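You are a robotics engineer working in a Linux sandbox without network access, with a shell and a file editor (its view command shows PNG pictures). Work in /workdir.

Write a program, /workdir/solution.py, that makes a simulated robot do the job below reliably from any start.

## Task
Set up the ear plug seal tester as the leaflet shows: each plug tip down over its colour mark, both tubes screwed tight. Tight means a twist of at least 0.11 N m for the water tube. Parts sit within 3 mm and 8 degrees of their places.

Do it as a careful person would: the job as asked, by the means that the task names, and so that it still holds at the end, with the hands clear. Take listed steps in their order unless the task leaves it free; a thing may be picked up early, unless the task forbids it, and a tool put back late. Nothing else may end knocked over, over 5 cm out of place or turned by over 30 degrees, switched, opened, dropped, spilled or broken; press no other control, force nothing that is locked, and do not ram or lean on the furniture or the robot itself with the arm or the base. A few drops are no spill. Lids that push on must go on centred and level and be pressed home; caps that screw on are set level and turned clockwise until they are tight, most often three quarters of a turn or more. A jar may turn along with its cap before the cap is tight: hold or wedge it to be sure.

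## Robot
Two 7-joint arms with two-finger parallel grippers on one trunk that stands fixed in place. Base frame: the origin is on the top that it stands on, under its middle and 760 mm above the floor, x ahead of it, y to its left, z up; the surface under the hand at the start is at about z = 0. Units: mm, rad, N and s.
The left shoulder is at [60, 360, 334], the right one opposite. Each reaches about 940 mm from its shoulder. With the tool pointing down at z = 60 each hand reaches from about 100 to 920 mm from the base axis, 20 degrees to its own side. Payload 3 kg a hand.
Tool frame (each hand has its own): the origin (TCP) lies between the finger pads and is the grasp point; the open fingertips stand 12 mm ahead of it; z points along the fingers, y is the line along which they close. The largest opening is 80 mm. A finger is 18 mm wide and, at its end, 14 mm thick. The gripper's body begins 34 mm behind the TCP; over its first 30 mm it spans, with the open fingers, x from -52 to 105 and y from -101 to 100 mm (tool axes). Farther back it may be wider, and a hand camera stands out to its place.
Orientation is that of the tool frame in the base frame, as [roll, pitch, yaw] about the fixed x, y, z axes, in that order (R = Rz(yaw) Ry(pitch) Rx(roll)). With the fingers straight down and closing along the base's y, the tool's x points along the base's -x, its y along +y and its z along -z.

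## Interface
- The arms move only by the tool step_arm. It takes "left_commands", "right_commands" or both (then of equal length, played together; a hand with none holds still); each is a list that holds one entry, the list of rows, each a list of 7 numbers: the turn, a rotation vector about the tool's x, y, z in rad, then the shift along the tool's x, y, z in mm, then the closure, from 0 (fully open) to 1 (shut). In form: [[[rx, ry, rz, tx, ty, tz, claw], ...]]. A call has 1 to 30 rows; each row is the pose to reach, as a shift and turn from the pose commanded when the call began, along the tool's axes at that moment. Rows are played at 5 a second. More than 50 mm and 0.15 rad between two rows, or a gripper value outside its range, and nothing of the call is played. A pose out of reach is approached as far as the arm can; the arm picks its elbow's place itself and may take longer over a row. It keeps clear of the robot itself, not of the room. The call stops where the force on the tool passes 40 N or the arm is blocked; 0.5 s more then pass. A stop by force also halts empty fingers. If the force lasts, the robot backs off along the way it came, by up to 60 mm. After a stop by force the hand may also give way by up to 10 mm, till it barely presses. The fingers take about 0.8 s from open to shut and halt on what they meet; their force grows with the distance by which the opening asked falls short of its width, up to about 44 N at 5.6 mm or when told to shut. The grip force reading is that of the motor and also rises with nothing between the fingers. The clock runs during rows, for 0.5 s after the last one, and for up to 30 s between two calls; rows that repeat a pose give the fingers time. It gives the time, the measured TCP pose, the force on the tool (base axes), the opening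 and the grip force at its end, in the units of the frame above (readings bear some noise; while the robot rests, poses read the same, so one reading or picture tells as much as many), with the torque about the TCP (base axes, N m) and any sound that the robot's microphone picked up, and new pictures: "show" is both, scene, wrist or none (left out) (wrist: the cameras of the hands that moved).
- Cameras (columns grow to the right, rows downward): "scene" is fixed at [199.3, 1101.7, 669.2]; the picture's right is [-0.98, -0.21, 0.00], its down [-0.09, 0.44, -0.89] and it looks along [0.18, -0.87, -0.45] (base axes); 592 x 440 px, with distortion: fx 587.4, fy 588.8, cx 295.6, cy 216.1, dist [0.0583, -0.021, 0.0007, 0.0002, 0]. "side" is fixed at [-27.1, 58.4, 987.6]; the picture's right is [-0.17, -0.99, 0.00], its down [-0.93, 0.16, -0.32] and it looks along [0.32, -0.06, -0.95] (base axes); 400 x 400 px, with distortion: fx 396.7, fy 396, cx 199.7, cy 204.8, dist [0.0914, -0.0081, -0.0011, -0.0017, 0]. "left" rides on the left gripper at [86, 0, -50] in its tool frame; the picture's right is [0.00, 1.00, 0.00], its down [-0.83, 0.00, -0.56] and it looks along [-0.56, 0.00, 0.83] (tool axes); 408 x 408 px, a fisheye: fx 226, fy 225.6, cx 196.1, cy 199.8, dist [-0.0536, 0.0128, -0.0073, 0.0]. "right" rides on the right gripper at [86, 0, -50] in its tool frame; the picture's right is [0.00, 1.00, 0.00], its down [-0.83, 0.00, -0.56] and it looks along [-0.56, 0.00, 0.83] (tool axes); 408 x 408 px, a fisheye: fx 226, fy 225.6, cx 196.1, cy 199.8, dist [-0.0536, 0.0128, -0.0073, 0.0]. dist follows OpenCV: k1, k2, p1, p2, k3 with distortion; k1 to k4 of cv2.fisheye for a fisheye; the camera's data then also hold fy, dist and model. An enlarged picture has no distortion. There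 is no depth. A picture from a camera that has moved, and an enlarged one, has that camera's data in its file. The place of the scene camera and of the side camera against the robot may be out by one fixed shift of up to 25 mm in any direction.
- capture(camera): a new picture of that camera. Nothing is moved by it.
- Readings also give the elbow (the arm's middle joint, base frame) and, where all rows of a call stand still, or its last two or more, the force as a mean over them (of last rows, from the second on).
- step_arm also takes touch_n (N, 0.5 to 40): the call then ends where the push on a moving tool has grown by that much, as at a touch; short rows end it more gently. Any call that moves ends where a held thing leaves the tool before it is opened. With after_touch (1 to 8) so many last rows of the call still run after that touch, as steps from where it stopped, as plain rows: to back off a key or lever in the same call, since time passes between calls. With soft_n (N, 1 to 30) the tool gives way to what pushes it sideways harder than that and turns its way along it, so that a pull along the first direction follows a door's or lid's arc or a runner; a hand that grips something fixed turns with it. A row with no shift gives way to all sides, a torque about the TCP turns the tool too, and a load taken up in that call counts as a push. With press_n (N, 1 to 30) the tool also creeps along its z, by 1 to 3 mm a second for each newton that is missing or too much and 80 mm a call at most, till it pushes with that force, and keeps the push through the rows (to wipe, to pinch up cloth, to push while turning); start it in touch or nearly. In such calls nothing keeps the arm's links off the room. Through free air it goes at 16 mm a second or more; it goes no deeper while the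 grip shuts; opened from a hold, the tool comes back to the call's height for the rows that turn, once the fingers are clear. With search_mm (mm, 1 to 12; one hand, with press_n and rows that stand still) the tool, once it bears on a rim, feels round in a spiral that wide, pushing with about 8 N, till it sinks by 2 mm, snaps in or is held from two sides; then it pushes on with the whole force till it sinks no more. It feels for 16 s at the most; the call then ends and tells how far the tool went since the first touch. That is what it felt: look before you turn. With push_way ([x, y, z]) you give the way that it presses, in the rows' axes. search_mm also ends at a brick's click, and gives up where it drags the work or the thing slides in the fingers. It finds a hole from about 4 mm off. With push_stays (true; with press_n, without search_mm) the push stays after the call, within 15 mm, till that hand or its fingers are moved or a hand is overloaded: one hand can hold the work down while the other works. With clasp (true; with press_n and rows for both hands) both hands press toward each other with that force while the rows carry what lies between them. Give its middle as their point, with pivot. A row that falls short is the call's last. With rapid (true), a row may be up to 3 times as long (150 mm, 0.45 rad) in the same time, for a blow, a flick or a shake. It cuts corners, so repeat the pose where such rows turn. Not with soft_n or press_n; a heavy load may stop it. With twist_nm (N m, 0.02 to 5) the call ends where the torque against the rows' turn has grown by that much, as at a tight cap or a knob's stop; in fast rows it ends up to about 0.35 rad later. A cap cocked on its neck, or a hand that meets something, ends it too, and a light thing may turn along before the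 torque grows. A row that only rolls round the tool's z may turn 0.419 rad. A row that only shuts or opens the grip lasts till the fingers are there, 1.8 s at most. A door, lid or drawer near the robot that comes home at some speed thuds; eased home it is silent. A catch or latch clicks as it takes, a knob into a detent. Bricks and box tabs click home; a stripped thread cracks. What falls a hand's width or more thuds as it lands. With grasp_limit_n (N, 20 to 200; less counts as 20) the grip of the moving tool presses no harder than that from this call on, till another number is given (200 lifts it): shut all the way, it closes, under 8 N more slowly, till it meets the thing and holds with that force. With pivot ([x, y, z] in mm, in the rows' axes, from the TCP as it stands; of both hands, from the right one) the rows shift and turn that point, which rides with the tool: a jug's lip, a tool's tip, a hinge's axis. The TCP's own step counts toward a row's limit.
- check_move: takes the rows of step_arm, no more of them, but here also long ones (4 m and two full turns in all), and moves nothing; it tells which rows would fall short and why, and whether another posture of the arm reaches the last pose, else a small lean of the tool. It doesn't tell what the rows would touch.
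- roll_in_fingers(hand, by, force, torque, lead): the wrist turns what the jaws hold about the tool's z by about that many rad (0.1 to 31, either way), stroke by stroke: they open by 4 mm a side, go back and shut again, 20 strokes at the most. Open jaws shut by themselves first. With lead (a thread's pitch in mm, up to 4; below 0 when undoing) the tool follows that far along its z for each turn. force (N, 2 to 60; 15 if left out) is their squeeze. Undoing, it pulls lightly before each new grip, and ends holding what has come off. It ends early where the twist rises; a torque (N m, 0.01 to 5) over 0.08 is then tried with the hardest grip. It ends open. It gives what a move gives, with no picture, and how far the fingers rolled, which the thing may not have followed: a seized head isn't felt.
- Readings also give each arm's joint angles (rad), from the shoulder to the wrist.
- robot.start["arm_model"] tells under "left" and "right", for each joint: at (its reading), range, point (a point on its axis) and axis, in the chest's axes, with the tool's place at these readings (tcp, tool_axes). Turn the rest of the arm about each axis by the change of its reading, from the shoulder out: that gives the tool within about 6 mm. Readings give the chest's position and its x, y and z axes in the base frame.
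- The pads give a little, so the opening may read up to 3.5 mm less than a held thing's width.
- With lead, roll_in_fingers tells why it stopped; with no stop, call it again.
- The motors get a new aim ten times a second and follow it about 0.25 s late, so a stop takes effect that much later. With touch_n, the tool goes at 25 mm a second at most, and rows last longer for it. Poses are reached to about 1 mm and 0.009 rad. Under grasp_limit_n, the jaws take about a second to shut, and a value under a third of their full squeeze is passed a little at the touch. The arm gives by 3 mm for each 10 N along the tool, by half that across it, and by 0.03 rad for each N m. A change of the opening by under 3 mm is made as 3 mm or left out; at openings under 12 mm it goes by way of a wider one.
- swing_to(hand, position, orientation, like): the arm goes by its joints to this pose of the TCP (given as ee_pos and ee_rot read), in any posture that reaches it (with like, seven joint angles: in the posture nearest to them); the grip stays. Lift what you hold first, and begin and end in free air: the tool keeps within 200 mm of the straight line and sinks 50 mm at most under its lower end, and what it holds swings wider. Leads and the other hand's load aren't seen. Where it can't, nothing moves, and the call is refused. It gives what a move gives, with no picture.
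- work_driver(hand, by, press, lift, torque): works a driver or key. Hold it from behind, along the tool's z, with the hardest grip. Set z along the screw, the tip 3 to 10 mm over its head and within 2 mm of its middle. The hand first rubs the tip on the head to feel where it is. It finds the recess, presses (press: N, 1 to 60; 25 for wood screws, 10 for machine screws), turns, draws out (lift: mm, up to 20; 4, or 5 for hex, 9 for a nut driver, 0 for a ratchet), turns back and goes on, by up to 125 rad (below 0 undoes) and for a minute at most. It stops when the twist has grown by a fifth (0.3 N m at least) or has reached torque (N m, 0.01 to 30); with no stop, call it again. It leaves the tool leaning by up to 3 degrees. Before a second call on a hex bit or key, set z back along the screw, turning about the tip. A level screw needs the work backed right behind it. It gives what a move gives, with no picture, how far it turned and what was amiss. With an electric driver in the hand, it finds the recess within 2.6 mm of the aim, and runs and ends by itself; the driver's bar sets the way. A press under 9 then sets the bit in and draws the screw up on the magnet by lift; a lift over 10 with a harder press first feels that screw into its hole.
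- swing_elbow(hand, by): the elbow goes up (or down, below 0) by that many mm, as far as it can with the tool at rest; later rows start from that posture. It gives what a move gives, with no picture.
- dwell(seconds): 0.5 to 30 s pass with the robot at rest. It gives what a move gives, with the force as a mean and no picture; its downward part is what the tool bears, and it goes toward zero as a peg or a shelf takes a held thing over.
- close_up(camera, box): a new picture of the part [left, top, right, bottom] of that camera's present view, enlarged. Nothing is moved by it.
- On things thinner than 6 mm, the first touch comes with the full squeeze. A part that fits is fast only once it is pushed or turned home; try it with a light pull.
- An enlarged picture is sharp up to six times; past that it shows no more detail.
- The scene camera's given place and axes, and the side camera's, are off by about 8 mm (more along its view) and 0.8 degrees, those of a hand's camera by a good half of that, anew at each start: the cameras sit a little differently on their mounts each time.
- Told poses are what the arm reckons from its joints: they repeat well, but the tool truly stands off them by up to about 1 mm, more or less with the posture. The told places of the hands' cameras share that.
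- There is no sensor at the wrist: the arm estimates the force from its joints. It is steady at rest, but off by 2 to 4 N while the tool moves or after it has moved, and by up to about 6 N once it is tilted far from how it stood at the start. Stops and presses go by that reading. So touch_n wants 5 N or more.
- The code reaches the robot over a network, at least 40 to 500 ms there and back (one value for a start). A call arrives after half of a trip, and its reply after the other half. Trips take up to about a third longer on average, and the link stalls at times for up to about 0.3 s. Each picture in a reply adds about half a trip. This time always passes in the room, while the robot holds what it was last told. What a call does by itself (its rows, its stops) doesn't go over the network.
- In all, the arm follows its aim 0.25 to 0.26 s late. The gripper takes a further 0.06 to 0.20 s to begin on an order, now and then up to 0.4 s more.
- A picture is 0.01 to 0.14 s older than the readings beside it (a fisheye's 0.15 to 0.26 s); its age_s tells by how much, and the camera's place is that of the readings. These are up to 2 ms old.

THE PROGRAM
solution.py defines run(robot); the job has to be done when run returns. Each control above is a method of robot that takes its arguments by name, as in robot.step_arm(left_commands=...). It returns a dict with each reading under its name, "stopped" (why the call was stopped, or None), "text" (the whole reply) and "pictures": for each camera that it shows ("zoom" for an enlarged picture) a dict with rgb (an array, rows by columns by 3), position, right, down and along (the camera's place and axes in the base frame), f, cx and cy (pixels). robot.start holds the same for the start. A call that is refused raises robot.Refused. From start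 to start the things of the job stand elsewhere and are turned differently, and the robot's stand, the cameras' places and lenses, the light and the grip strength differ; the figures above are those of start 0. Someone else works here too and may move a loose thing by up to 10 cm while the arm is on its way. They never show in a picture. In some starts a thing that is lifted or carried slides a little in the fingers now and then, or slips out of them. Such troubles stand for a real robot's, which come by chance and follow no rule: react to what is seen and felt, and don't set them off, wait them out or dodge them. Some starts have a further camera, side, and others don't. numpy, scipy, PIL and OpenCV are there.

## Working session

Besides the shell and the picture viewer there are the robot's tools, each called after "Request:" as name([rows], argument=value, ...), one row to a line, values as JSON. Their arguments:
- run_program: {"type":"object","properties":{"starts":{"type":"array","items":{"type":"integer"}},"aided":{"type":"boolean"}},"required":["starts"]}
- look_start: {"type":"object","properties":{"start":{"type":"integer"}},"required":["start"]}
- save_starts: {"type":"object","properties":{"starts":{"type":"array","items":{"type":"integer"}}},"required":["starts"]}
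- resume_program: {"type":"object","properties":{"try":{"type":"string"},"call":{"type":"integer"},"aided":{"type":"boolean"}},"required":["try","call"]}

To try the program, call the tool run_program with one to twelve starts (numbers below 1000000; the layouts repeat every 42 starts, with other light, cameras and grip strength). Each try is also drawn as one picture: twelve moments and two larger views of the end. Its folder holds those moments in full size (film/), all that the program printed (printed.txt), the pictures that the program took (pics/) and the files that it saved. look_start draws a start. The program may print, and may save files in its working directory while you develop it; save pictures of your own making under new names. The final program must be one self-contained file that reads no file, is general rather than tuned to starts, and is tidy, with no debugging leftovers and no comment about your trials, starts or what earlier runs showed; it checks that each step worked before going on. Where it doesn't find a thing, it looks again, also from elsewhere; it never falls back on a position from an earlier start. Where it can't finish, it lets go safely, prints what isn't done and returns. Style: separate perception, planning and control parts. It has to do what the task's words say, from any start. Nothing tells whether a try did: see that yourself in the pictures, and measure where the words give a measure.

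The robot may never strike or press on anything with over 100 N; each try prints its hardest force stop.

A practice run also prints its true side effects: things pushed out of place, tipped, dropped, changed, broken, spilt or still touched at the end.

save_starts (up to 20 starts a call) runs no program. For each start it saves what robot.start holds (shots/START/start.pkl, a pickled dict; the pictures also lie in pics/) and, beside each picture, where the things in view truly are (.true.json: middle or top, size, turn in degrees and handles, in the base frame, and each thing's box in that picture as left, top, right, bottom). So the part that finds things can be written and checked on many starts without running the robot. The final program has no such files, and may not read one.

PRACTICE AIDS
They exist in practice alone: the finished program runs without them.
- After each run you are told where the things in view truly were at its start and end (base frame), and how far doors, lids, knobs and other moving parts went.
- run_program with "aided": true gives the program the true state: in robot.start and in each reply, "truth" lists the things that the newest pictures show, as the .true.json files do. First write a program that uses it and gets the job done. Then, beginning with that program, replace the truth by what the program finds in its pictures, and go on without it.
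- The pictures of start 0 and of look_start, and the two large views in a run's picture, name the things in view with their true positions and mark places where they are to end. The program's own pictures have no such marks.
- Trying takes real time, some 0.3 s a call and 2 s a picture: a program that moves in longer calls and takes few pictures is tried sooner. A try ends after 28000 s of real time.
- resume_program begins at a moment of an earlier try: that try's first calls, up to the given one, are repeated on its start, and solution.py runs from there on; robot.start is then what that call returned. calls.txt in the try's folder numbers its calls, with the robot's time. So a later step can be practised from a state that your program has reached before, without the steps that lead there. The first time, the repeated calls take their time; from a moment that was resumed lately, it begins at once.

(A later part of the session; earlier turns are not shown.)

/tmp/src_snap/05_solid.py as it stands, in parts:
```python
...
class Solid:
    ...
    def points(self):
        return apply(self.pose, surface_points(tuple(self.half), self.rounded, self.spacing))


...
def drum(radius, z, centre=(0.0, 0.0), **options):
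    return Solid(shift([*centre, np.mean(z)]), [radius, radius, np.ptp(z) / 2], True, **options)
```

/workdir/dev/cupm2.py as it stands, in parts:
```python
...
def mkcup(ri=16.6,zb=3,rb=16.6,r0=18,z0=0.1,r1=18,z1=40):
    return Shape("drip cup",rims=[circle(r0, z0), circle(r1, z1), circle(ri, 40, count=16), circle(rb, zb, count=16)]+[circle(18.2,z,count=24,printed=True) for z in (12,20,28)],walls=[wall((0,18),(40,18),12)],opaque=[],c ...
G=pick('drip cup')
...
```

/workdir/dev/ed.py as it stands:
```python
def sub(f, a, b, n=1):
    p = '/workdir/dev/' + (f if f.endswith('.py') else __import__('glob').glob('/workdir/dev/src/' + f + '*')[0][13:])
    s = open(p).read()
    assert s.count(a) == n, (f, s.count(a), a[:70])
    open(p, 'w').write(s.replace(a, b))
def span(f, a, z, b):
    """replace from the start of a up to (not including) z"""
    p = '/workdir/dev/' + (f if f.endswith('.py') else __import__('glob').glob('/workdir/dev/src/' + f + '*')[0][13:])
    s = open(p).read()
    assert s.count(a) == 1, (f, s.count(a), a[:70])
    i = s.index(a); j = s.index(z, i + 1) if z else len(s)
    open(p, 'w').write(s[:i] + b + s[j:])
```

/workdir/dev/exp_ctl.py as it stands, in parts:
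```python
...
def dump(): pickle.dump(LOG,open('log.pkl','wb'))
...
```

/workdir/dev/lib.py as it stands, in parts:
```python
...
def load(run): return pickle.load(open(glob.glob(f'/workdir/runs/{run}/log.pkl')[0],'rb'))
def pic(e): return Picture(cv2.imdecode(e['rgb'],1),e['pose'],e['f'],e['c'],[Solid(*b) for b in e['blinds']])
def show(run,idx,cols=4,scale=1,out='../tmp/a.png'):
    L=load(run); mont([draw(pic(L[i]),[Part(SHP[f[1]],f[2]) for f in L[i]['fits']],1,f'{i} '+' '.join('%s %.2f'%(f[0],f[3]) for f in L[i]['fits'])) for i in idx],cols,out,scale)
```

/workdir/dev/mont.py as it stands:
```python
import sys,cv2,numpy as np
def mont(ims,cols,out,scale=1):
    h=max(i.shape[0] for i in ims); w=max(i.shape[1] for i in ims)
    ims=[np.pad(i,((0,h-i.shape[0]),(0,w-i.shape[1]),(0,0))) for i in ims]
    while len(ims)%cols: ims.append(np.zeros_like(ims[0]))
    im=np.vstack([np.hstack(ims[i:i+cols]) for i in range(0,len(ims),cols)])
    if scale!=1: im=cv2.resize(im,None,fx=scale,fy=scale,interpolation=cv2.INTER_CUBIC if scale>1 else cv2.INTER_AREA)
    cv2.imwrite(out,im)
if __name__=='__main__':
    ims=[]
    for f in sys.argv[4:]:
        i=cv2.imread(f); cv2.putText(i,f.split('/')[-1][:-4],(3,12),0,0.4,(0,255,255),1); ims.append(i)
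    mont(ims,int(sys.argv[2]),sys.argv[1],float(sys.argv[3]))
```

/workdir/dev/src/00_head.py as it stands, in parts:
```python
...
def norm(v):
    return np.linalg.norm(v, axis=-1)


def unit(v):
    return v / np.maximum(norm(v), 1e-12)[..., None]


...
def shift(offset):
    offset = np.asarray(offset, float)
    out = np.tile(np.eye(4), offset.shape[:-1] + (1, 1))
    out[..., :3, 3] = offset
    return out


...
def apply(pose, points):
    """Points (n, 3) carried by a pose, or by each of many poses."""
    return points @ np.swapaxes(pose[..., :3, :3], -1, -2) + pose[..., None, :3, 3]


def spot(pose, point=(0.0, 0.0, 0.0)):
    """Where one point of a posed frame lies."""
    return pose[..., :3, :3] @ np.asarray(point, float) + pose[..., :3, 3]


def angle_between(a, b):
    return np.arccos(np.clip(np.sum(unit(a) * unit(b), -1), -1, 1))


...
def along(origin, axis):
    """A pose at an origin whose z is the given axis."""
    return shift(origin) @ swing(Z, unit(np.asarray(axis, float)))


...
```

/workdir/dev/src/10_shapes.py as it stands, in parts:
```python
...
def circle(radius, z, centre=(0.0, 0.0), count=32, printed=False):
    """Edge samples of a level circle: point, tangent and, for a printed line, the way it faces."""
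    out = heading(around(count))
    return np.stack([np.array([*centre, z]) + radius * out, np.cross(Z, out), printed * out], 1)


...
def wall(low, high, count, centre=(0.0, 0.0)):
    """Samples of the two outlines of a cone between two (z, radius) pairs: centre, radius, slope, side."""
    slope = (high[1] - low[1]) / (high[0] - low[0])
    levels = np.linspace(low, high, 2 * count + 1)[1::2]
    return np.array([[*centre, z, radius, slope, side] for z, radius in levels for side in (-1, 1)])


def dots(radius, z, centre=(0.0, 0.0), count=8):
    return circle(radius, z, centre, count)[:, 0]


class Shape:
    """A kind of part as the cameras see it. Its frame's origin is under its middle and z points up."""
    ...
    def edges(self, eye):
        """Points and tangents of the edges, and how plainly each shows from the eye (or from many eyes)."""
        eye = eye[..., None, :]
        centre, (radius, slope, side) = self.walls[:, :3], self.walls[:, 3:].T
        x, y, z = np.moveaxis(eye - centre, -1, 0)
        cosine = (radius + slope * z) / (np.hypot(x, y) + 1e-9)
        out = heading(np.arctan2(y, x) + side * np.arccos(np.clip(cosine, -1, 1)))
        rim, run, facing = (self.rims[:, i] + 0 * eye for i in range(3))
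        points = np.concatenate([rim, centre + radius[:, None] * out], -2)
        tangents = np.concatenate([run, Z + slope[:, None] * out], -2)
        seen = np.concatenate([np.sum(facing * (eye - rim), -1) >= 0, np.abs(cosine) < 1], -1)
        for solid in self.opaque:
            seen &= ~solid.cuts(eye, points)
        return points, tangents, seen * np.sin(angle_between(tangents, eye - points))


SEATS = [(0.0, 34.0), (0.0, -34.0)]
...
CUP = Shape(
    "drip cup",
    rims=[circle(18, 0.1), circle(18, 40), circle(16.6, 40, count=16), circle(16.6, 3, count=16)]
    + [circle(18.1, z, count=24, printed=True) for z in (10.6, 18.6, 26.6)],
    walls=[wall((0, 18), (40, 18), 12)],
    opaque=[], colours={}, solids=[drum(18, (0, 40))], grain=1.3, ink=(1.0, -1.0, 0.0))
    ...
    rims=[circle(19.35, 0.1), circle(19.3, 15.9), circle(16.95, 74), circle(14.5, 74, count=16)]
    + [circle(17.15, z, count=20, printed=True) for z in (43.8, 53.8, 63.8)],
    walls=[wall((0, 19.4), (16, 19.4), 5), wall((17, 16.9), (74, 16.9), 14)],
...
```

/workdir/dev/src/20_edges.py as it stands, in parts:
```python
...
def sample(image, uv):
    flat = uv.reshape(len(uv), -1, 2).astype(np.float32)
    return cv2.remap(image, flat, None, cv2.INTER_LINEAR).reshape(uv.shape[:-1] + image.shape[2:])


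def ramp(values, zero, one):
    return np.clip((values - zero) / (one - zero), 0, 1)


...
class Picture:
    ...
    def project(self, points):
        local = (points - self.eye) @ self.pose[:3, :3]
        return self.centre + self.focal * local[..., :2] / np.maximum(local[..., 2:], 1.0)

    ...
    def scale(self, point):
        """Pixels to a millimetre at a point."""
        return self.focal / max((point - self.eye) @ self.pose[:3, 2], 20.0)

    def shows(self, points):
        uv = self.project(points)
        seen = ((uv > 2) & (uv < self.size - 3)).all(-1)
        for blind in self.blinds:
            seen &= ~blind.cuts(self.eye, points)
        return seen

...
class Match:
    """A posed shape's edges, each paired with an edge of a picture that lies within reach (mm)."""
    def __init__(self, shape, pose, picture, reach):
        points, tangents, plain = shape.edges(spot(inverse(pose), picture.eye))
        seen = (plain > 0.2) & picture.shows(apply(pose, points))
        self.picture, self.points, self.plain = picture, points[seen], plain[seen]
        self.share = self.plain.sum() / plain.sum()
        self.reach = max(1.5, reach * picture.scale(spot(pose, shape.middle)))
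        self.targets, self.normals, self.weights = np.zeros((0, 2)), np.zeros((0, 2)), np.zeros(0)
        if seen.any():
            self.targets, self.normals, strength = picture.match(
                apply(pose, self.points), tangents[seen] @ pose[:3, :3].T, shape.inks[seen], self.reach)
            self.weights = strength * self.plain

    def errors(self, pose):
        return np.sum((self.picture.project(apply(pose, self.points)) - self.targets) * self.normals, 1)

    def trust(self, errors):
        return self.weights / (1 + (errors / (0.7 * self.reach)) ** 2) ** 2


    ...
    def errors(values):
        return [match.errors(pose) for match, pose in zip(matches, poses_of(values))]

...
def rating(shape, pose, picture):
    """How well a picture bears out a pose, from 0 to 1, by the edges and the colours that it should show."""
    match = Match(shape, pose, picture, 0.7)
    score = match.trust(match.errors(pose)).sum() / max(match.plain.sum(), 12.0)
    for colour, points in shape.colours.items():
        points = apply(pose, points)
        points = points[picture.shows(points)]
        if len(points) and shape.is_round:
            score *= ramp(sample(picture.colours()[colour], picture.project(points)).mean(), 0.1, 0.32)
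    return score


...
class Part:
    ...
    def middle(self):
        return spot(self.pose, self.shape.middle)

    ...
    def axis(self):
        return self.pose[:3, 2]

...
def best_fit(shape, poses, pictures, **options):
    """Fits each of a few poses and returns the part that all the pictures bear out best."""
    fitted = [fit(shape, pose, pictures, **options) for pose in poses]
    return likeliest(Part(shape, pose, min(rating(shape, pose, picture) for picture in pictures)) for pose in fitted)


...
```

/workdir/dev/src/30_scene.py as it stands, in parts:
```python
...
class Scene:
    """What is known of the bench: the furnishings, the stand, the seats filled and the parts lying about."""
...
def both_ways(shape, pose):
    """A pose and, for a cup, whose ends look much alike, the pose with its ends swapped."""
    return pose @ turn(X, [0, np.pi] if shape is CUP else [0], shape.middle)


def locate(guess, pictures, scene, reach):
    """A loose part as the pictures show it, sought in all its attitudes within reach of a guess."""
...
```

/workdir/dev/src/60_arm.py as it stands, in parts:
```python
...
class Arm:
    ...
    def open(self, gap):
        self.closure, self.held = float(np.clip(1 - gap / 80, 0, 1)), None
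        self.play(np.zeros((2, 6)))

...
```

```bash
cd /workdir/dev && export OMP_NUM_THREADS=1; python - <<'E'
from ed import *
sub('10','rims=[circle(18, 0.1), circle(18, 40), circle(16.6, 40, count=16), circle(16.6, 3, count=16)]','rims=[circle(18, 0.4), circle(18, 40), circle(16.6, 40, count=16), circle(16.6, 2.8, count=16)]')
sub('10','circle(18.1, z, count=24, printed=True) for z in (10.6, 18.6, 26.6)','circle(18.2, z, count=24, printed=True) for z in (12, 20, 28)')
sub('10','(43.8, 53.8, 63.8)','(44, 54, 64)')
E
cat > mktiles.py <<'E'
from lib import *
out=[]
for f in sorted(glob.glob('/workdir/runs/01[2-9]*/log.pkl')):
    run=f.split('/')[-2]
    try: L=pickle.load(open(f,'rb'))
    except Exception: continue
    i=0;n=0
    while i<len(L)-9 and n<4:
        g=L[i:i+9]
        if all(not e.get('fits',1) and e['truth'] is not None and np.allclose(e['tool'],g[0]['tool'],atol=0.5) for e in g) and 'blinds' in g[0]:
            tr={(t['name'],tuple(t['centre'])):t for e in g for t in e['truth']}
            b=[ft[6][0] for e in L[i:] for ft in e['fits'] if len(ft)>6 and ft[6]]
            if b: out.append(dict(run=run,i=i,tiles=[{k:e[k] for k in('rgb','pose','f','c','blinds','tool')} for e in g],truth=list(tr.values()),bench=b[0])); n+=1
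            i+=9
        else: i+=1
pickle.dump(out,open('/workdir/tmp/tiles.pkl','wb')); print(len(out),collections.Counter(o['run'] for o in out))
E
python mktiles.py; cat > red.py <<'E'
from lib import *
S=pickle.load(open('/workdir/tmp/tiles.pkl','rb'))
def red(p):
    s=np.log(cv2.GaussianBlur(p.rgb.astype(np.float32),(0,0),1.0)+6); d=s[...,0]-s[...,1]
    return cv2.morphologyEx(d,cv2.MORPH_TOPHAT,np.ones((9,9),np.uint8))
ims=[];seen=set()
for s in S:
    for t in s['truth']:
        if t['name']!='drip cup' or s['run'] in seen: continue
        c=np.array(t['centre'],float)
        for e in s['tiles']:
            p=pic(e); uv=p.project(c)
            if (uv>55).all() and (uv<p.size-55).all() and p.shows(c[None])[0]:
                x,y=uv.astype(int); a=p.rgb[y-55:y+55,x-55:x+55,::-1]; b=np.repeat((ramp(red(p),0,0.15)*255).astype(np.uint8)[y-55:y+55,x-55:x+55,None],3,2)
                ims.append(cv2.resize(np.hstack([a,b]),None,fx=1.6,fy=1.6)); seen.add(s['run']); break
mont(ims[:24],4,'../tmp/a.png',1)
E
python red.py
```

```text
100 Counter({'015_start43': 4, '015_start46': 4, '016_start100': 4, '016_start84': 4, '016_start85': 4, '016_start87': 4, '016_start89': 4, '016_start94': 4, '016_start96': 4, '016_start97': 4, '018_start117': 4, '018_start86': 4, '018_start88': 4, '018_start95': 4, '019_start108': 4, '019_start112': 4, '019_start113': 4, '019_start120': 4, '019_start121': 4, '019_start128': 4, '019_start129': 4, '019_start90': 4, '019_start92': 4, '019_start98': 4, '013_start1': 2, '013_start43': 2})
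```

View /workdir/tmp/a.png

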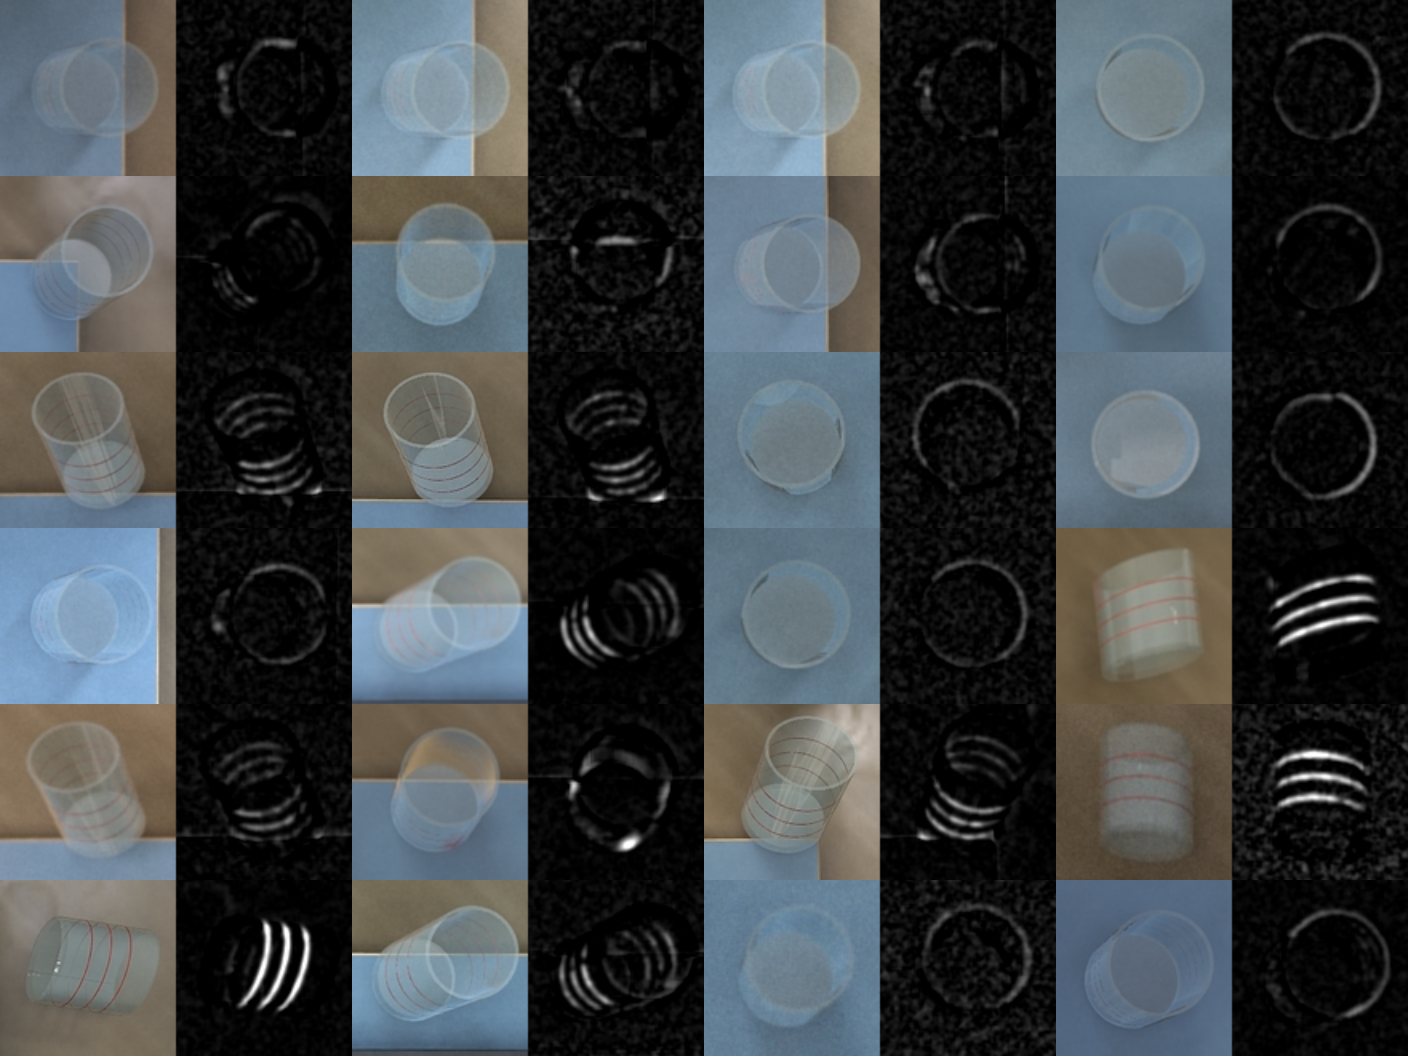

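```bash
cd /workdir/dev && export OMP_NUM_THREADS=1; python - <<'E'
from ed import *
sub('10','''        seen = np.concatenate([np.sum(facing * (eye - rim), -1) >= 0, np.abs(cosine) < 1], -1)
''','''        seen = np.concatenate([np.sum(facing * unit(eye - rim), -1) >= 0.3 * norm(facing), np.abs(cosine) < 1], -1)
''')
sub('20','''        self.picture, self.points, self.plain = picture, points[seen], plain[seen]
''','''        self.picture, self.points, self.plain, self.inks = picture, points[seen], plain[seen], shape.inks[seen]
''')
sub('20','shape.inks[seen], self.reach','self.inks, self.reach')
sub('20','''by the edges and the colours that it should show."""
    match = Match(shape, pose, picture, 0.7)
    score = match.trust(match.errors(pose)).sum() / max(match.plain.sum(), 12.0)
''','''by the edges, lines and colours that it should show."""
    match = Match(shape, pose, picture, 0.7)
    support, printed = match.trust(match.errors(pose)), match.inks.any(1)
    score = support.sum() / max(match.plain.sum(), 12.0)
    if not shape.colours:
        score *= ramp((support[printed].sum() + 1) / (match.plain[printed].sum() + 1), -0.1, 0.35)
''')
E
cat > an2.py <<'E'
from lib import *
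D=[d for d in pickle.load(open('/workdir/tmp/cups.pkl','rb')) if d['tag']=='loc' and d['bench'] is not None]
rng=np.random.default_rng(1)
T=[d for d in D if d['err']<9]; F=[d for d in D if d['err']>30]
T=[d for d in T if d['true']['tilt']>10 or rng.random()<0.35]
F=sorted(F,key=lambda d:-d['score']); F=F[:70]+[F[i] for i in rng.choice(np.arange(70,len(F)),70,replace=False)]
out=[]
for d in T+F:
    p=pic(d['e']); r=locate(Part(CUP,d['guess']),[p],Scene(d['bench']),8)
    m=Match(CUP,r.pose,p,0.7); s=m.trust(m.errors(r.pose)); pr=m.inks.any(1)
    d.update(new=r.pose,ns=r.score,ls=s[pr].sum(),le=m.plain[pr].sum(),view=np.degrees(angle_between(r.axis,p.eye-r.middle)),raw=s.sum()/max(m.plain.sum(),12),share=m.share)
pickle.dump((T,F),open('/workdir/tmp/an2.pkl','wb'))
f=lambda d:'%s %d s%.2f raw%.2f line %.1f/%.1f view%.0f sh%.1f'%(d['run'],d['i'],d['ns'],d['raw'],d['ls'],d['le'],d['view'],d['share'])
print(len(T),'true',np.percentile([d['ns'] for d in T],[0,2,5,10,25,50,75]))
for d in sorted(T,key=lambda d:d['ns'])[:8]: print(' ',f(d))
print('false',np.percentile([d['ns'] for d in F],[50,75,90,95,100]))
for d in sorted(F,key=lambda d:-d['ns'])[:8]: print(' ',f(d),Part(CUP,d['new']).middle.round())
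E
time python an2.py
```

```text
198 true [0.27 0.33 0.36 0.38 0.42 0.5  0.59]
  019_start129 65 s0.27 raw0.27 line 8.6/20.3 view32 sh1.0
  019_start129 89 s0.28 raw0.28 line 8.9/17.5 view31 sh1.0
  019_start120 147 s0.30 raw0.30 line 9.6/14.7 view148 sh1.0
  019_start120 148 s0.32 raw0.32 line 14.2/19.7 view139 sh1.0
  019_start120 238 s0.33 raw0.33 line 7.5/10.9 view22 sh1.0
  019_start120 714 s0.34 raw0.34 line 10.9/17.6 view150 sh1.0
  019_start120 510 s0.35 raw0.35 line 0.0/0.0 view9 sh1.0
  018_start88 99 s0.35 raw0.35 line 13.4/19.8 view40 sh1.0
false [0.13 0.16 0.45 0.54 0.7 ]
  016_start96 159 s0.70 raw0.70 line 0.0/0.0 view88 sh0.1 [583. 463.  18.]
  019_start120 687 s0.57 raw0.57 line 0.0/0.0 view3 sh1.0 [298. -33.  32.]
  019_start120 76 s0.57 raw0.57 line 0.0/0.0 view3 sh1.0 [298. -34.  33.]
  019_start120 236 s0.57 raw0.57 line 0.0/0.0 view3 sh1.0 [298. -34.  32.]
  019_start121 458 s0.55 raw0.55 line 0.0/0.0 view1 sh1.0 [296.  34.  31.]
  019_start121 360 s0.55 raw0.55 line 0.0/0.0 view3 sh1.0 [297.  35.  31.]
  019_start120 90 s0.54 raw0.54 line 0.0/0.0 view3 sh1.0 [298.  34.  31.]
  019_start121 1117 s0.54 raw0.54 line 0.0/0.0 view1 sh1.0 [296. -34.  31.]
real	1m7.032s
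user	1m6.396s
sys	0m0.616s
```

```bash
cd /workdir/dev && export OMP_NUM_THREADS=1; cat > an3.py <<'E'
from lib import *
T,F=pickle.load(open('/workdir/tmp/an2.pkl','rb'))
F=[d for d in F if d['share']>0.5 and min(norm((Part(CUP,d['new']).middle-spot(d['bench'],[*c,0]))[:2]) for c in SEATS)>12]
print([(round(float(d['ns']),2),int(d['view'])) for d in sorted(F,key=lambda d:-d['ns'])[:10]])
D=[d for d in pickle.load(open('/workdir/tmp/cups.pkl','rb')) if d['err']<6 and (d['dt']<15 or d['dt']>165)]
def milk(pose,p):
    disc=np.concatenate([dots(r,0,count=n) for r,n in ((5,8),(10,16),(14,24))])
    im=cv2.GaussianBlur(p.rgb.astype(np.float32),(0,0),2)
    a,b=(sample(im,p.project(apply(pose,disc+z*Z))) for z in (1,39))
    ca,cb=(np.abs(x[:,0]-x[:,2]).mean() for x in (a,b)); ma,mb=(x.min(1).mean() for x in (a,b))
    sa,sb=((np.abs(x[:,0]-x[:,2])/x.sum(1)).mean() for x in (a,b))
    return (cb-ca)/(ca+cb+5),(ma-mb)/(ma+mb),(sb-sa)/(sa+sb+0.02)
rng=np.random.default_rng(0)
R=[]
for d in D:
    t=d['true']['tilt']
    if t<10 and rng.random()>0.3: continue
    p=pic(d['e']); a,b=(best_fit(CUP,[q],[p]) for q in both_ways(CUP,d['pose']))
    a,b=(best_fit(CUP,[x.pose,both_ways(CUP,y.pose)[1]],[p]) for x,y in ((a,b),(b,a)))
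    if abs(t-90)>30 and (a.axis[2]>0)!=(t<90): a,b=b,a
    R.append(dict(run=d['run'],i=d['i'],tag=d['tag'],t=t,view=np.degrees(angle_between(a.axis,p.eye-a.middle)),de=a.score-b.score,m=milk(a.pose,p),ax=a.axis,mid=a.middle,sc=p.scale(a.middle),s=a.score))
pickle.dump(R,open('/workdir/tmp/an3.pkl','wb'))
for tag in ('loc','held','seat'):
  for lo,hi in ((0,10),(10,60),(120,181)):
    G=[r for r in R if lo<=r['t']<hi and r['tag']==tag]
    if G: print(tag,lo,len(G),'de',np.percentile([r['de'] for r in G],[0,10,50]),*[np.percentile([r['m'][k] for r in G],[0,10,50]) for k in range(3)])
k=None
for r in R:
    if 60<=r['t']<120:
        sg=np.sign(r['ax'][0]+0.3*r['ax'][1]); kk=(r['run'],tuple((r['mid'][:2]/30).round()))
        if kk!=k: print('\n',r['run'],r['mid'][:2].round(),end=': '); k=kk
        print('(v%d %+d %+d)'%(min(r['view'],180-r['view']),100*sg*r['de'],100*sg*r['m'][0]),end='')
E
time python an3.py
```

```text
[(0.49, 4), (0.43, 5), (0.42, 4), (0.4, 16), (0.36, 4), (0.32, 6), (0.3, 2), (0.27, 173), (0.25, 12), (0.23, 25)]
loc 0 50 de [-0.12  0.04  0.09] [-0.6  -0.13  0.08] [-0.02 -0.    0.01] [-0.54 -0.11  0.08]
loc 10 39 de [-0.    0.07  0.12] [-0.58 -0.36  0.16] [-0.24 -0.03  0.04] [-0.52 -0.3   0.2 ]
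loc 120 12 de [-0.05 -0.03 -0.02] [-0.05 -0.02  0.06] [-0.    0.02  0.05] [-0.04  0.01  0.11]
held 0 29 de [0.01 0.05 0.09] [-0.3  -0.06  0.13] [-0.11 -0.03  0.03] [-0.28 -0.05  0.14]
held 120 2 de [0.04 0.05 0.05] [-0.    0.01  0.04] [0.06 0.07 0.08] [0.05 0.05 0.09]
seat 0 18 de [0.07 0.08 0.09] [-0.14 -0.09 -0.01] [0.03 0.04 0.05] [-0.08 -0.05  0.02]

 018_start117 [162. 194.]: (v66 +0 -7)(v73 -14 +31)(v68 -14 +37)
 018_start117 [287. 165.]: (v49 +6 +43)
 018_start117 [287. 165.]: (v48 +9 +6)(v36 +6 +8)(v24 +6 +4)
 018_start95 [163.  66.]: (v72 +1 +1)(v72 +0 +1)(v68 -5 -8)(v58 -3 -25)
 018_start95 [ 336. -114.]: (v41 +2 -41)(v41 +3 +1)(v81 +9 -14)(v77 +5 -2)
 019_start108 [158. 262.]: (v66 -1 -26)(v75 +3 +38)(v72 +0 +26)
 019_start108 [ 489. -137.]: (v84 +12 +33)(v81 +10 +22)
 019_start112 [282. 391.]: (v65 +2 +20)(v65 +2 +21)(v83 +10 +27)(v81 +7 -11)
 019_start112 [261. 164.]: (v82 +12 -21)(v79 +15 -17)
 019_start120 [168. 151.]: (v67 +0 -15)(v74 +0 +14)(v76 +1 +14)
 019_start120 [165. 152.]: (v34 -9 -32)
 019_start120 [165. 153.]: (v16 -6 -16)(v51 -10 -29)
 019_start120 [165. 153.]: (v37 -10 -32)
 019_start120 [ 362. -290.]: (v85 +0 -13)(v84 -2 +0)(v81 +1 +0)
 019_start121 [217. 390.]: (v68 +0 +26)
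 019_start121 [329. 394.]: (v64 +1 +31)
 019_start121 [216. 390.]: (v68 +0 +28)
 019_start121 [330. 394.]: (v64 +1 +31)
 019_start121 [216. 391.]: (v68 +0 +28)(v65 -3 +27)(v68 +0 +28)
 019_start121 [329. 394.]: (v64 +1 +33)
 019_start121 [218. 387.]: (v65 -4 +27)(v68 +0 +27)(v65 -4 +28)
 019_start121 [330. 394.]: (v64 +0 +31)
 019_start121 [217. 390.]: (v68 +0 +28)(v65 -3 +28)(v87 +1 -16)
 019_start121 [330. 395.]: (v52 +8 +44)(v39 +5 +33)
 019_start121 [308. 216.]: (v81 +12 -15)(v78 +13 -13)(v32 +9 +18)(v16 +8 +9)
 019_start121 [217. 390.]: (v68 +0 +28)(v65 -3 +27)(v68 -1 +27)(v65 -4 +26)(v68 +0 +29)(v65 -3 +27)(v68 -1 +27)(v66 -4 +28)(v88 +1 -20)(v77 +14 +0)(v73 +14 +4)(v68 +0 +28)(v68 +0 +29)(v66 -3 +27)(v68 +0 +27)(v65 -4 +27)(v87 +0 -19)(v77 +14 -1)(v73 +15 +2)(v68 -1 +27)(v65 -3 +26)(v68 +0 +28)(v65 -3 +28)
real	0m21.735s
user	0m21.500s
sys	0m0.220s
```

```bash
cd /workdir/dev && export OMP_NUM_THREADS=1; cat > an4.py <<'E'
from lib import *
R=pickle.load(open('/workdir/tmp/an3.pkl','rb')); D={(d['run'],d['i']):d for d in pickle.load(open('/workdir/tmp/cups.pkl','rb'))}
U=[r for r in R if r['t']>120]; print([(r['run'],r['i']) for r in U])
sel=U[:5]+[r for r in R if 60<r['t']<120 and r['sc']>3 and r['run'] in('018_start117','018_start95','019_start108','019_start112')][::2][:10]+sorted([r for r in R if r['t']<60],key=lambda r:r['de'])[:5]
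ims=[]
for r in sel:
    p=pic(D[r['run'],r['i']]['e']); k=300/(62*r['sc']); uv=p.project(r['mid'])
    im=cv2.warpAffine(p.rgb[:,:,::-1].copy(),np.array([[k,0,150-k*uv[0]],[0,k,150-k*uv[1]]]),(300,300),flags=cv2.INTER_CUBIC)
    m=im[60:240,60:240].mean(); im=np.clip((im-m)*1.8+115,0,255).astype(np.uint8)
    cv2.putText(im,'t%d v%d de%.2f'%(r['t'],r['view'],r['de']),(3,14),0,0.5,(0,255,255)); ims.append(im)
mont(ims,5,'../tmp/a.png',1)
E
python an4.py
```

```text
[('019_start120', 145), ('019_start120', 146), ('019_start120', 147), ('019_start120', 148), ('019_start120', 185), ('019_start120', 211), ('019_start120', 327), ('019_start120', 458), ('019_start120', 510), ('019_start120', 558), ('019_start120', 583), ('019_start120', 659), ('019_start120', 688), ('019_start120', 714)]
```

View /workdir/tmp/a.png

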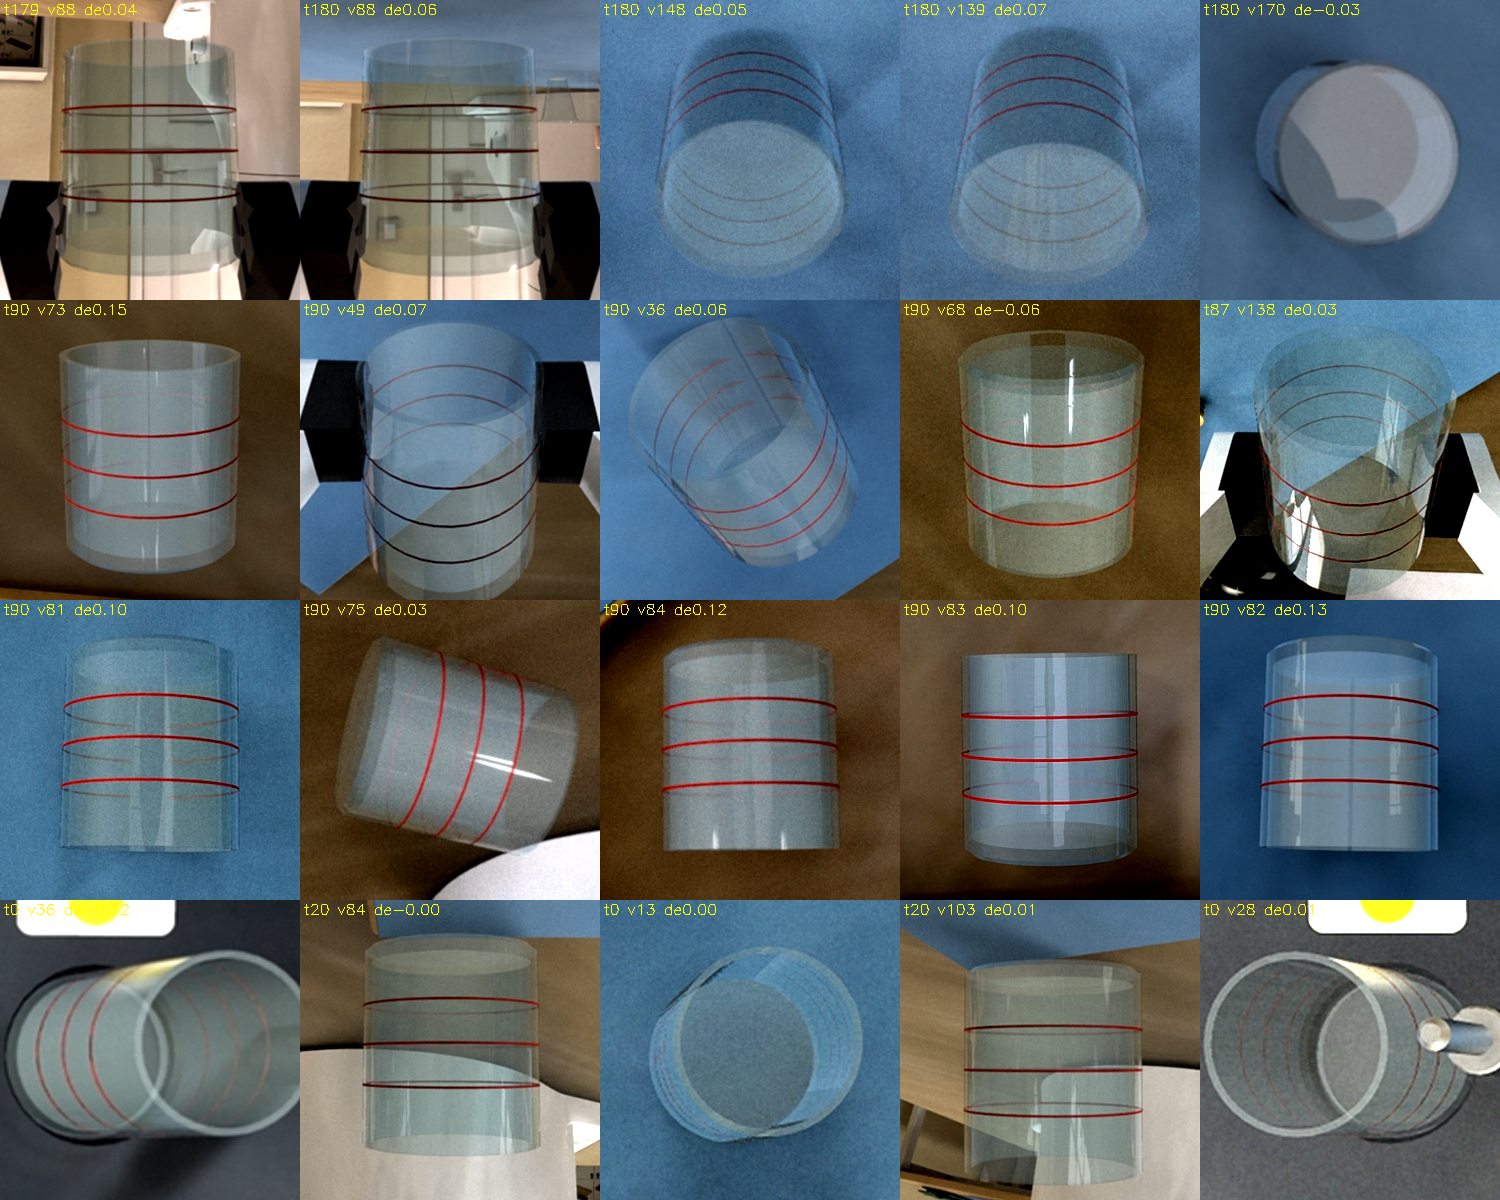

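```bash
cd /workdir/dev && export OMP_NUM_THREADS=1; cat > an5.py <<'E'
from lib import *
R=pickle.load(open('/workdir/tmp/an3.pkl','rb')); D={(d['run'],d['i']):d for d in pickle.load(open('/workdir/tmp/cups.pkl','rb'))}
def shp(rims): return Shape("drip cup",rims=rims,walls=[wall((0,18),(40,18),12)],opaque=[],colours={},solids=[drum(18,(0,40))],grain=1.3,ink=(1,-1,0))
SYM=shp([circle(18,0.15),circle(18,39.85)]+[circle(18.2,z,count=24,printed=True) for z in (12,20,28)])
RIM=circle(16.6,40,count=64); FLOOR=circle(16.6,2.9,count=64)
def sup(c,pose,p,reach):
    pts=apply(pose,c[:,0]); tan=c[:,1]@pose[:3,:3].T; r=max(1.5,reach*p.scale(pts[0]))
    t,n,w=p.match(pts,tan,0*pts,r); e=np.sum((p.project(pts)-t)*n,1)
    outer=p.project(apply(pose,np.r_[dots(18,0.1,count=400),dots(18,39.9,count=400)]))
    apart=norm(p.project(pts)[:,None]-outer).min(1)>max(2.0,0.6*p.scale(pts[0]))
    return (w/(1+(e/(0.7*r))**2)**2*p.shows(pts)*apart).mean()
for r in R:
    d=D[r['run'],r['i']]; p=pic(d['e'])
    pose=along(r['mid']-20*r['ax'],r['ax']); pose=best_fit(SYM,[pose@shift(k*Z) for k in (0,-1.5,1.5)],[p]).pose
    r['e']=np.array([[sup(c,q,p,0.6) for c in (RIM,FLOOR)] for q in both_ways(CUP,pose)]); r['d']=r['e'][0]-r['e'][1]
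for near in (0,1):
 for tag in ('loc','held','seat'):
  for lo,hi in ((0,10),(10,60),(120,181)):
    G=[r for r in R if lo<=r['t']<hi and r['tag']==tag and (r['sc']>3)==near]
    if G: print(near,tag,lo,len(G),*[np.percentile([f(r['d']) for r in G],[0,10,50]) for f in (lambda d:d[0],lambda d:d[1],sum)])
k=None;seen=set()
for r in R:
    if 60<=r['t']<120:
        sg=np.sign(r['ax'][0]+0.3*r['ax'][1]); kk=(r['run'],tuple((r['mid'][:2]/70).round()))
        if (kk,int(r['view'])) in seen: continue
        seen.add((kk,int(r['view'])))
        if kk!=k: print('\n',r['run'],r['mid'][:2].round(),end=': '); k=kk
        print('(%sv%d %+d %+d)'%('*'*int(r['sc']>3),min(r['view'],180-r['view']),*(100*sg*r['d'])),end='')
E
time python an5.py
```

```text
0 loc 0 5 [0.   0.   0.08] [0.   0.   0.04] [0.   0.   0.12]
0 loc 10 15 [0.18 0.28 0.53] [0.04 0.05 0.07] [0.27 0.35 0.6 ]
0 loc 120 2 [-0.1  -0.08 -0.01] [-0.02 -0.01  0.01] [-0.06 -0.05 -0.  ]
1 loc 0 45 [0.04 0.1  0.27] [-0.06  0.02  0.14] [0.02 0.17 0.39]
1 loc 10 24 [-0.02  0.06  0.45] [-0.11  0.08  0.12] [0.13 0.34 0.57]
1 loc 120 10 [-0.16 -0.15 -0.12] [-0.03 -0.01  0.  ] [-0.19 -0.16 -0.12]
1 held 0 29 [-0.14  0.05  0.21] [-0.06 -0.02  0.06] [-0.05  0.12  0.26]
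1 held 120 2 [-0.04 -0.03 -0.02] [0.2  0.2  0.23] [0.16 0.17 0.21]
1 seat 0 18 [0.09 0.23 0.3 ] [0.21 0.23 0.27] [0.35 0.48 0.58]

 018_start117 [162. 194.]: (v66 -4 -23)(*v73 -3 -25)(*v68 -15 -28)
 018_start117 [287. 165.]: (*v49 +17 +20)(*v48 +29 +16)(*v36 +19 +9)(*v24 +19 +4)
 018_start95 [163.  66.]: (v72 -3 -25)(*v68 -20 -24)(*v58 -15 -22)
 018_start95 [ 336. -114.]: (*v41 +7 +3)(*v81 -2 +16)(*v77 -5 +11)
 019_start108 [158. 262.]: (v66 +3 -17)(*v75 -13 -14)(*v72 -17 -15)
 019_start108 [ 489. -137.]: (*v84 -3 +27)(*v81 -4 +33)
 019_start112 [282. 391.]: (v65 -2 +10)(*v83 -1 +25)(*v81 -2 +25)
 019_start112 [261. 164.]: (*v82 -5 +42)(*v79 -6 +41)
 019_start120 [168. 151.]: (v67 -1 -12)(v74 +0 -1)(*v76 +0 -5)(*v34 -10 -17)(*v16 +2 -10)(*v51 -17 -32)(*v37 -11 -18)
 019_start120 [ 362. -290.]: (*v85 +2 +26)(*v84 +4 +14)(*v81 +5 +5)
 019_start121 [217. 390.]: (v68 -1 +13)
 019_start121 [329. 394.]: (v64 -4 +15)
 019_start121 [219. 386.]: (v65 +0 +5)(v65 +0 +4)(v87 +0 +22)
 019_start121 [330. 395.]: (*v52 +13 +21)(*v39 +2 +18)
 019_start121 [308. 216.]: (*v81 -2 +28)(*v78 -8 +25)(*v32 +37 +3)(*v16 +30 +16)
 019_start121 [218. 387.]: (v66 +0 +2)(v88 +0 +30)(*v77 -2 +29)(*v73 -6 +27)
real	0m17.028s
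user	0m16.050s
sys	0m0.928s
```

```bash
cd /workdir/dev && export OMP_NUM_THREADS=1; python - <<'E'
s=open('an5.py').read()
s=s.replace("[[sup(c,q,p,0.6) for c in (RIM,FLOOR)] for q","[[ring(q,p),sup(FLOOR,q,p,0.6)] for q")
s=s.replace("for r in R:\n    d=D","""def ring(pose,p):
    im=np.log(cv2.GaussianBlur(p.rgb.astype(np.float32),(0,0),1).min(2)+6)
    a,b=(apply(pose,dots(r,40,count=64)) for r in (17.3,15.7))
    v=np.abs(pose[:3,2]@unit(p.eye-spot(pose,40*Z)))
    return 0.5*(np.tanh((sample(im,p.project(a))-sample(im,p.project(b)))/0.04)*p.shows(a)).mean()
for r in R:
    d=D""")
open('an5.py','w').write(s)
E
python an5.py
```

```text
0 loc 0 5 [0.   0.03 0.18] [0.   0.   0.04] [0.   0.03 0.23]
0 loc 10 15 [0.3  0.6  0.77] [0.04 0.05 0.07] [0.43 0.65 0.84]
0 loc 120 2 [0.42 0.44 0.54] [-0.02 -0.01  0.01] [0.45 0.47 0.55]
1 loc 0 45 [0.02 0.07 0.29] [-0.06  0.02  0.14] [0.15 0.18 0.43]
1 loc 10 24 [-0.3   0.42  0.73] [-0.11  0.08  0.12] [-0.22  0.5   0.85]
1 loc 120 10 [0.01 0.22 0.43] [-0.03 -0.01  0.  ] [0.03 0.24 0.42]
1 held 0 29 [-0.13 -0.01  0.23] [-0.06 -0.02  0.06] [-0.2   0.01  0.27]
1 held 120 2 [0.11 0.13 0.19] [0.2  0.2  0.23] [0.31 0.33 0.42]
1 seat 0 18 [0.41 0.46 0.58] [0.21 0.23 0.27] [0.67 0.73 0.84]

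 018_start117 [162. 194.]: (v66 +12 -23)(*v73 -31 -25)(*v68 -25 -28)
 018_start117 [287. 165.]: (*v49 -20 +20)(*v48 -22 +16)(*v36 +16 +9)(*v24 +2 +4)
 018_start95 [163.  66.]: (v72 +7 -25)(*v68 +8 -24)(*v58 +5 -22)
 018_start95 [ 336. -114.]: (*v41 -9 +3)(*v81 -6 +16)(*v77 +19 +11)
 019_start108 [158. 262.]: (v66 +8 -17)(*v75 -7 -14)(*v72 +0 -15)
 019_start108 [ 489. -137.]: (*v84 +4 +27)(*v81 +4 +33)
 019_start112 [282. 391.]: (v65 -3 +10)(*v83 +15 +25)(*v81 +18 +25)
 019_start112 [261. 164.]: (*v82 -10 +42)(*v79 -15 +41)
 019_start120 [168. 151.]: (v67 +8 -12)(v74 +11 -1)(*v76 +2 -5)(*v34 -9 -17)(*v16 -22 -10)(*v51 +0 -32)(*v37 -7 -18)
 019_start120 [ 362. -290.]: (*v85 -22 +26)(*v84 -8 +14)(*v81 -4 +5)
 019_start121 [217. 390.]: (v68 -25 +13)
 019_start121 [329. 394.]: (v64 -4 +15)
 019_start121 [219. 386.]: (v65 -27 +5)(v65 -27 +4)(v87 -4 +22)
 019_start121 [330. 395.]: (*v52 +2 +21)(*v39 +24 +18)
 019_start121 [308. 216.]: (*v81 -12 +28)(*v78 -22 +25)(*v32 -35 +3)(*v16 -60 +16)
 019_start121 [218. 387.]: (v66 -29 +2)(v88 +0 +30)(*v77 +3 +29)(*v73 -10 +27)
```

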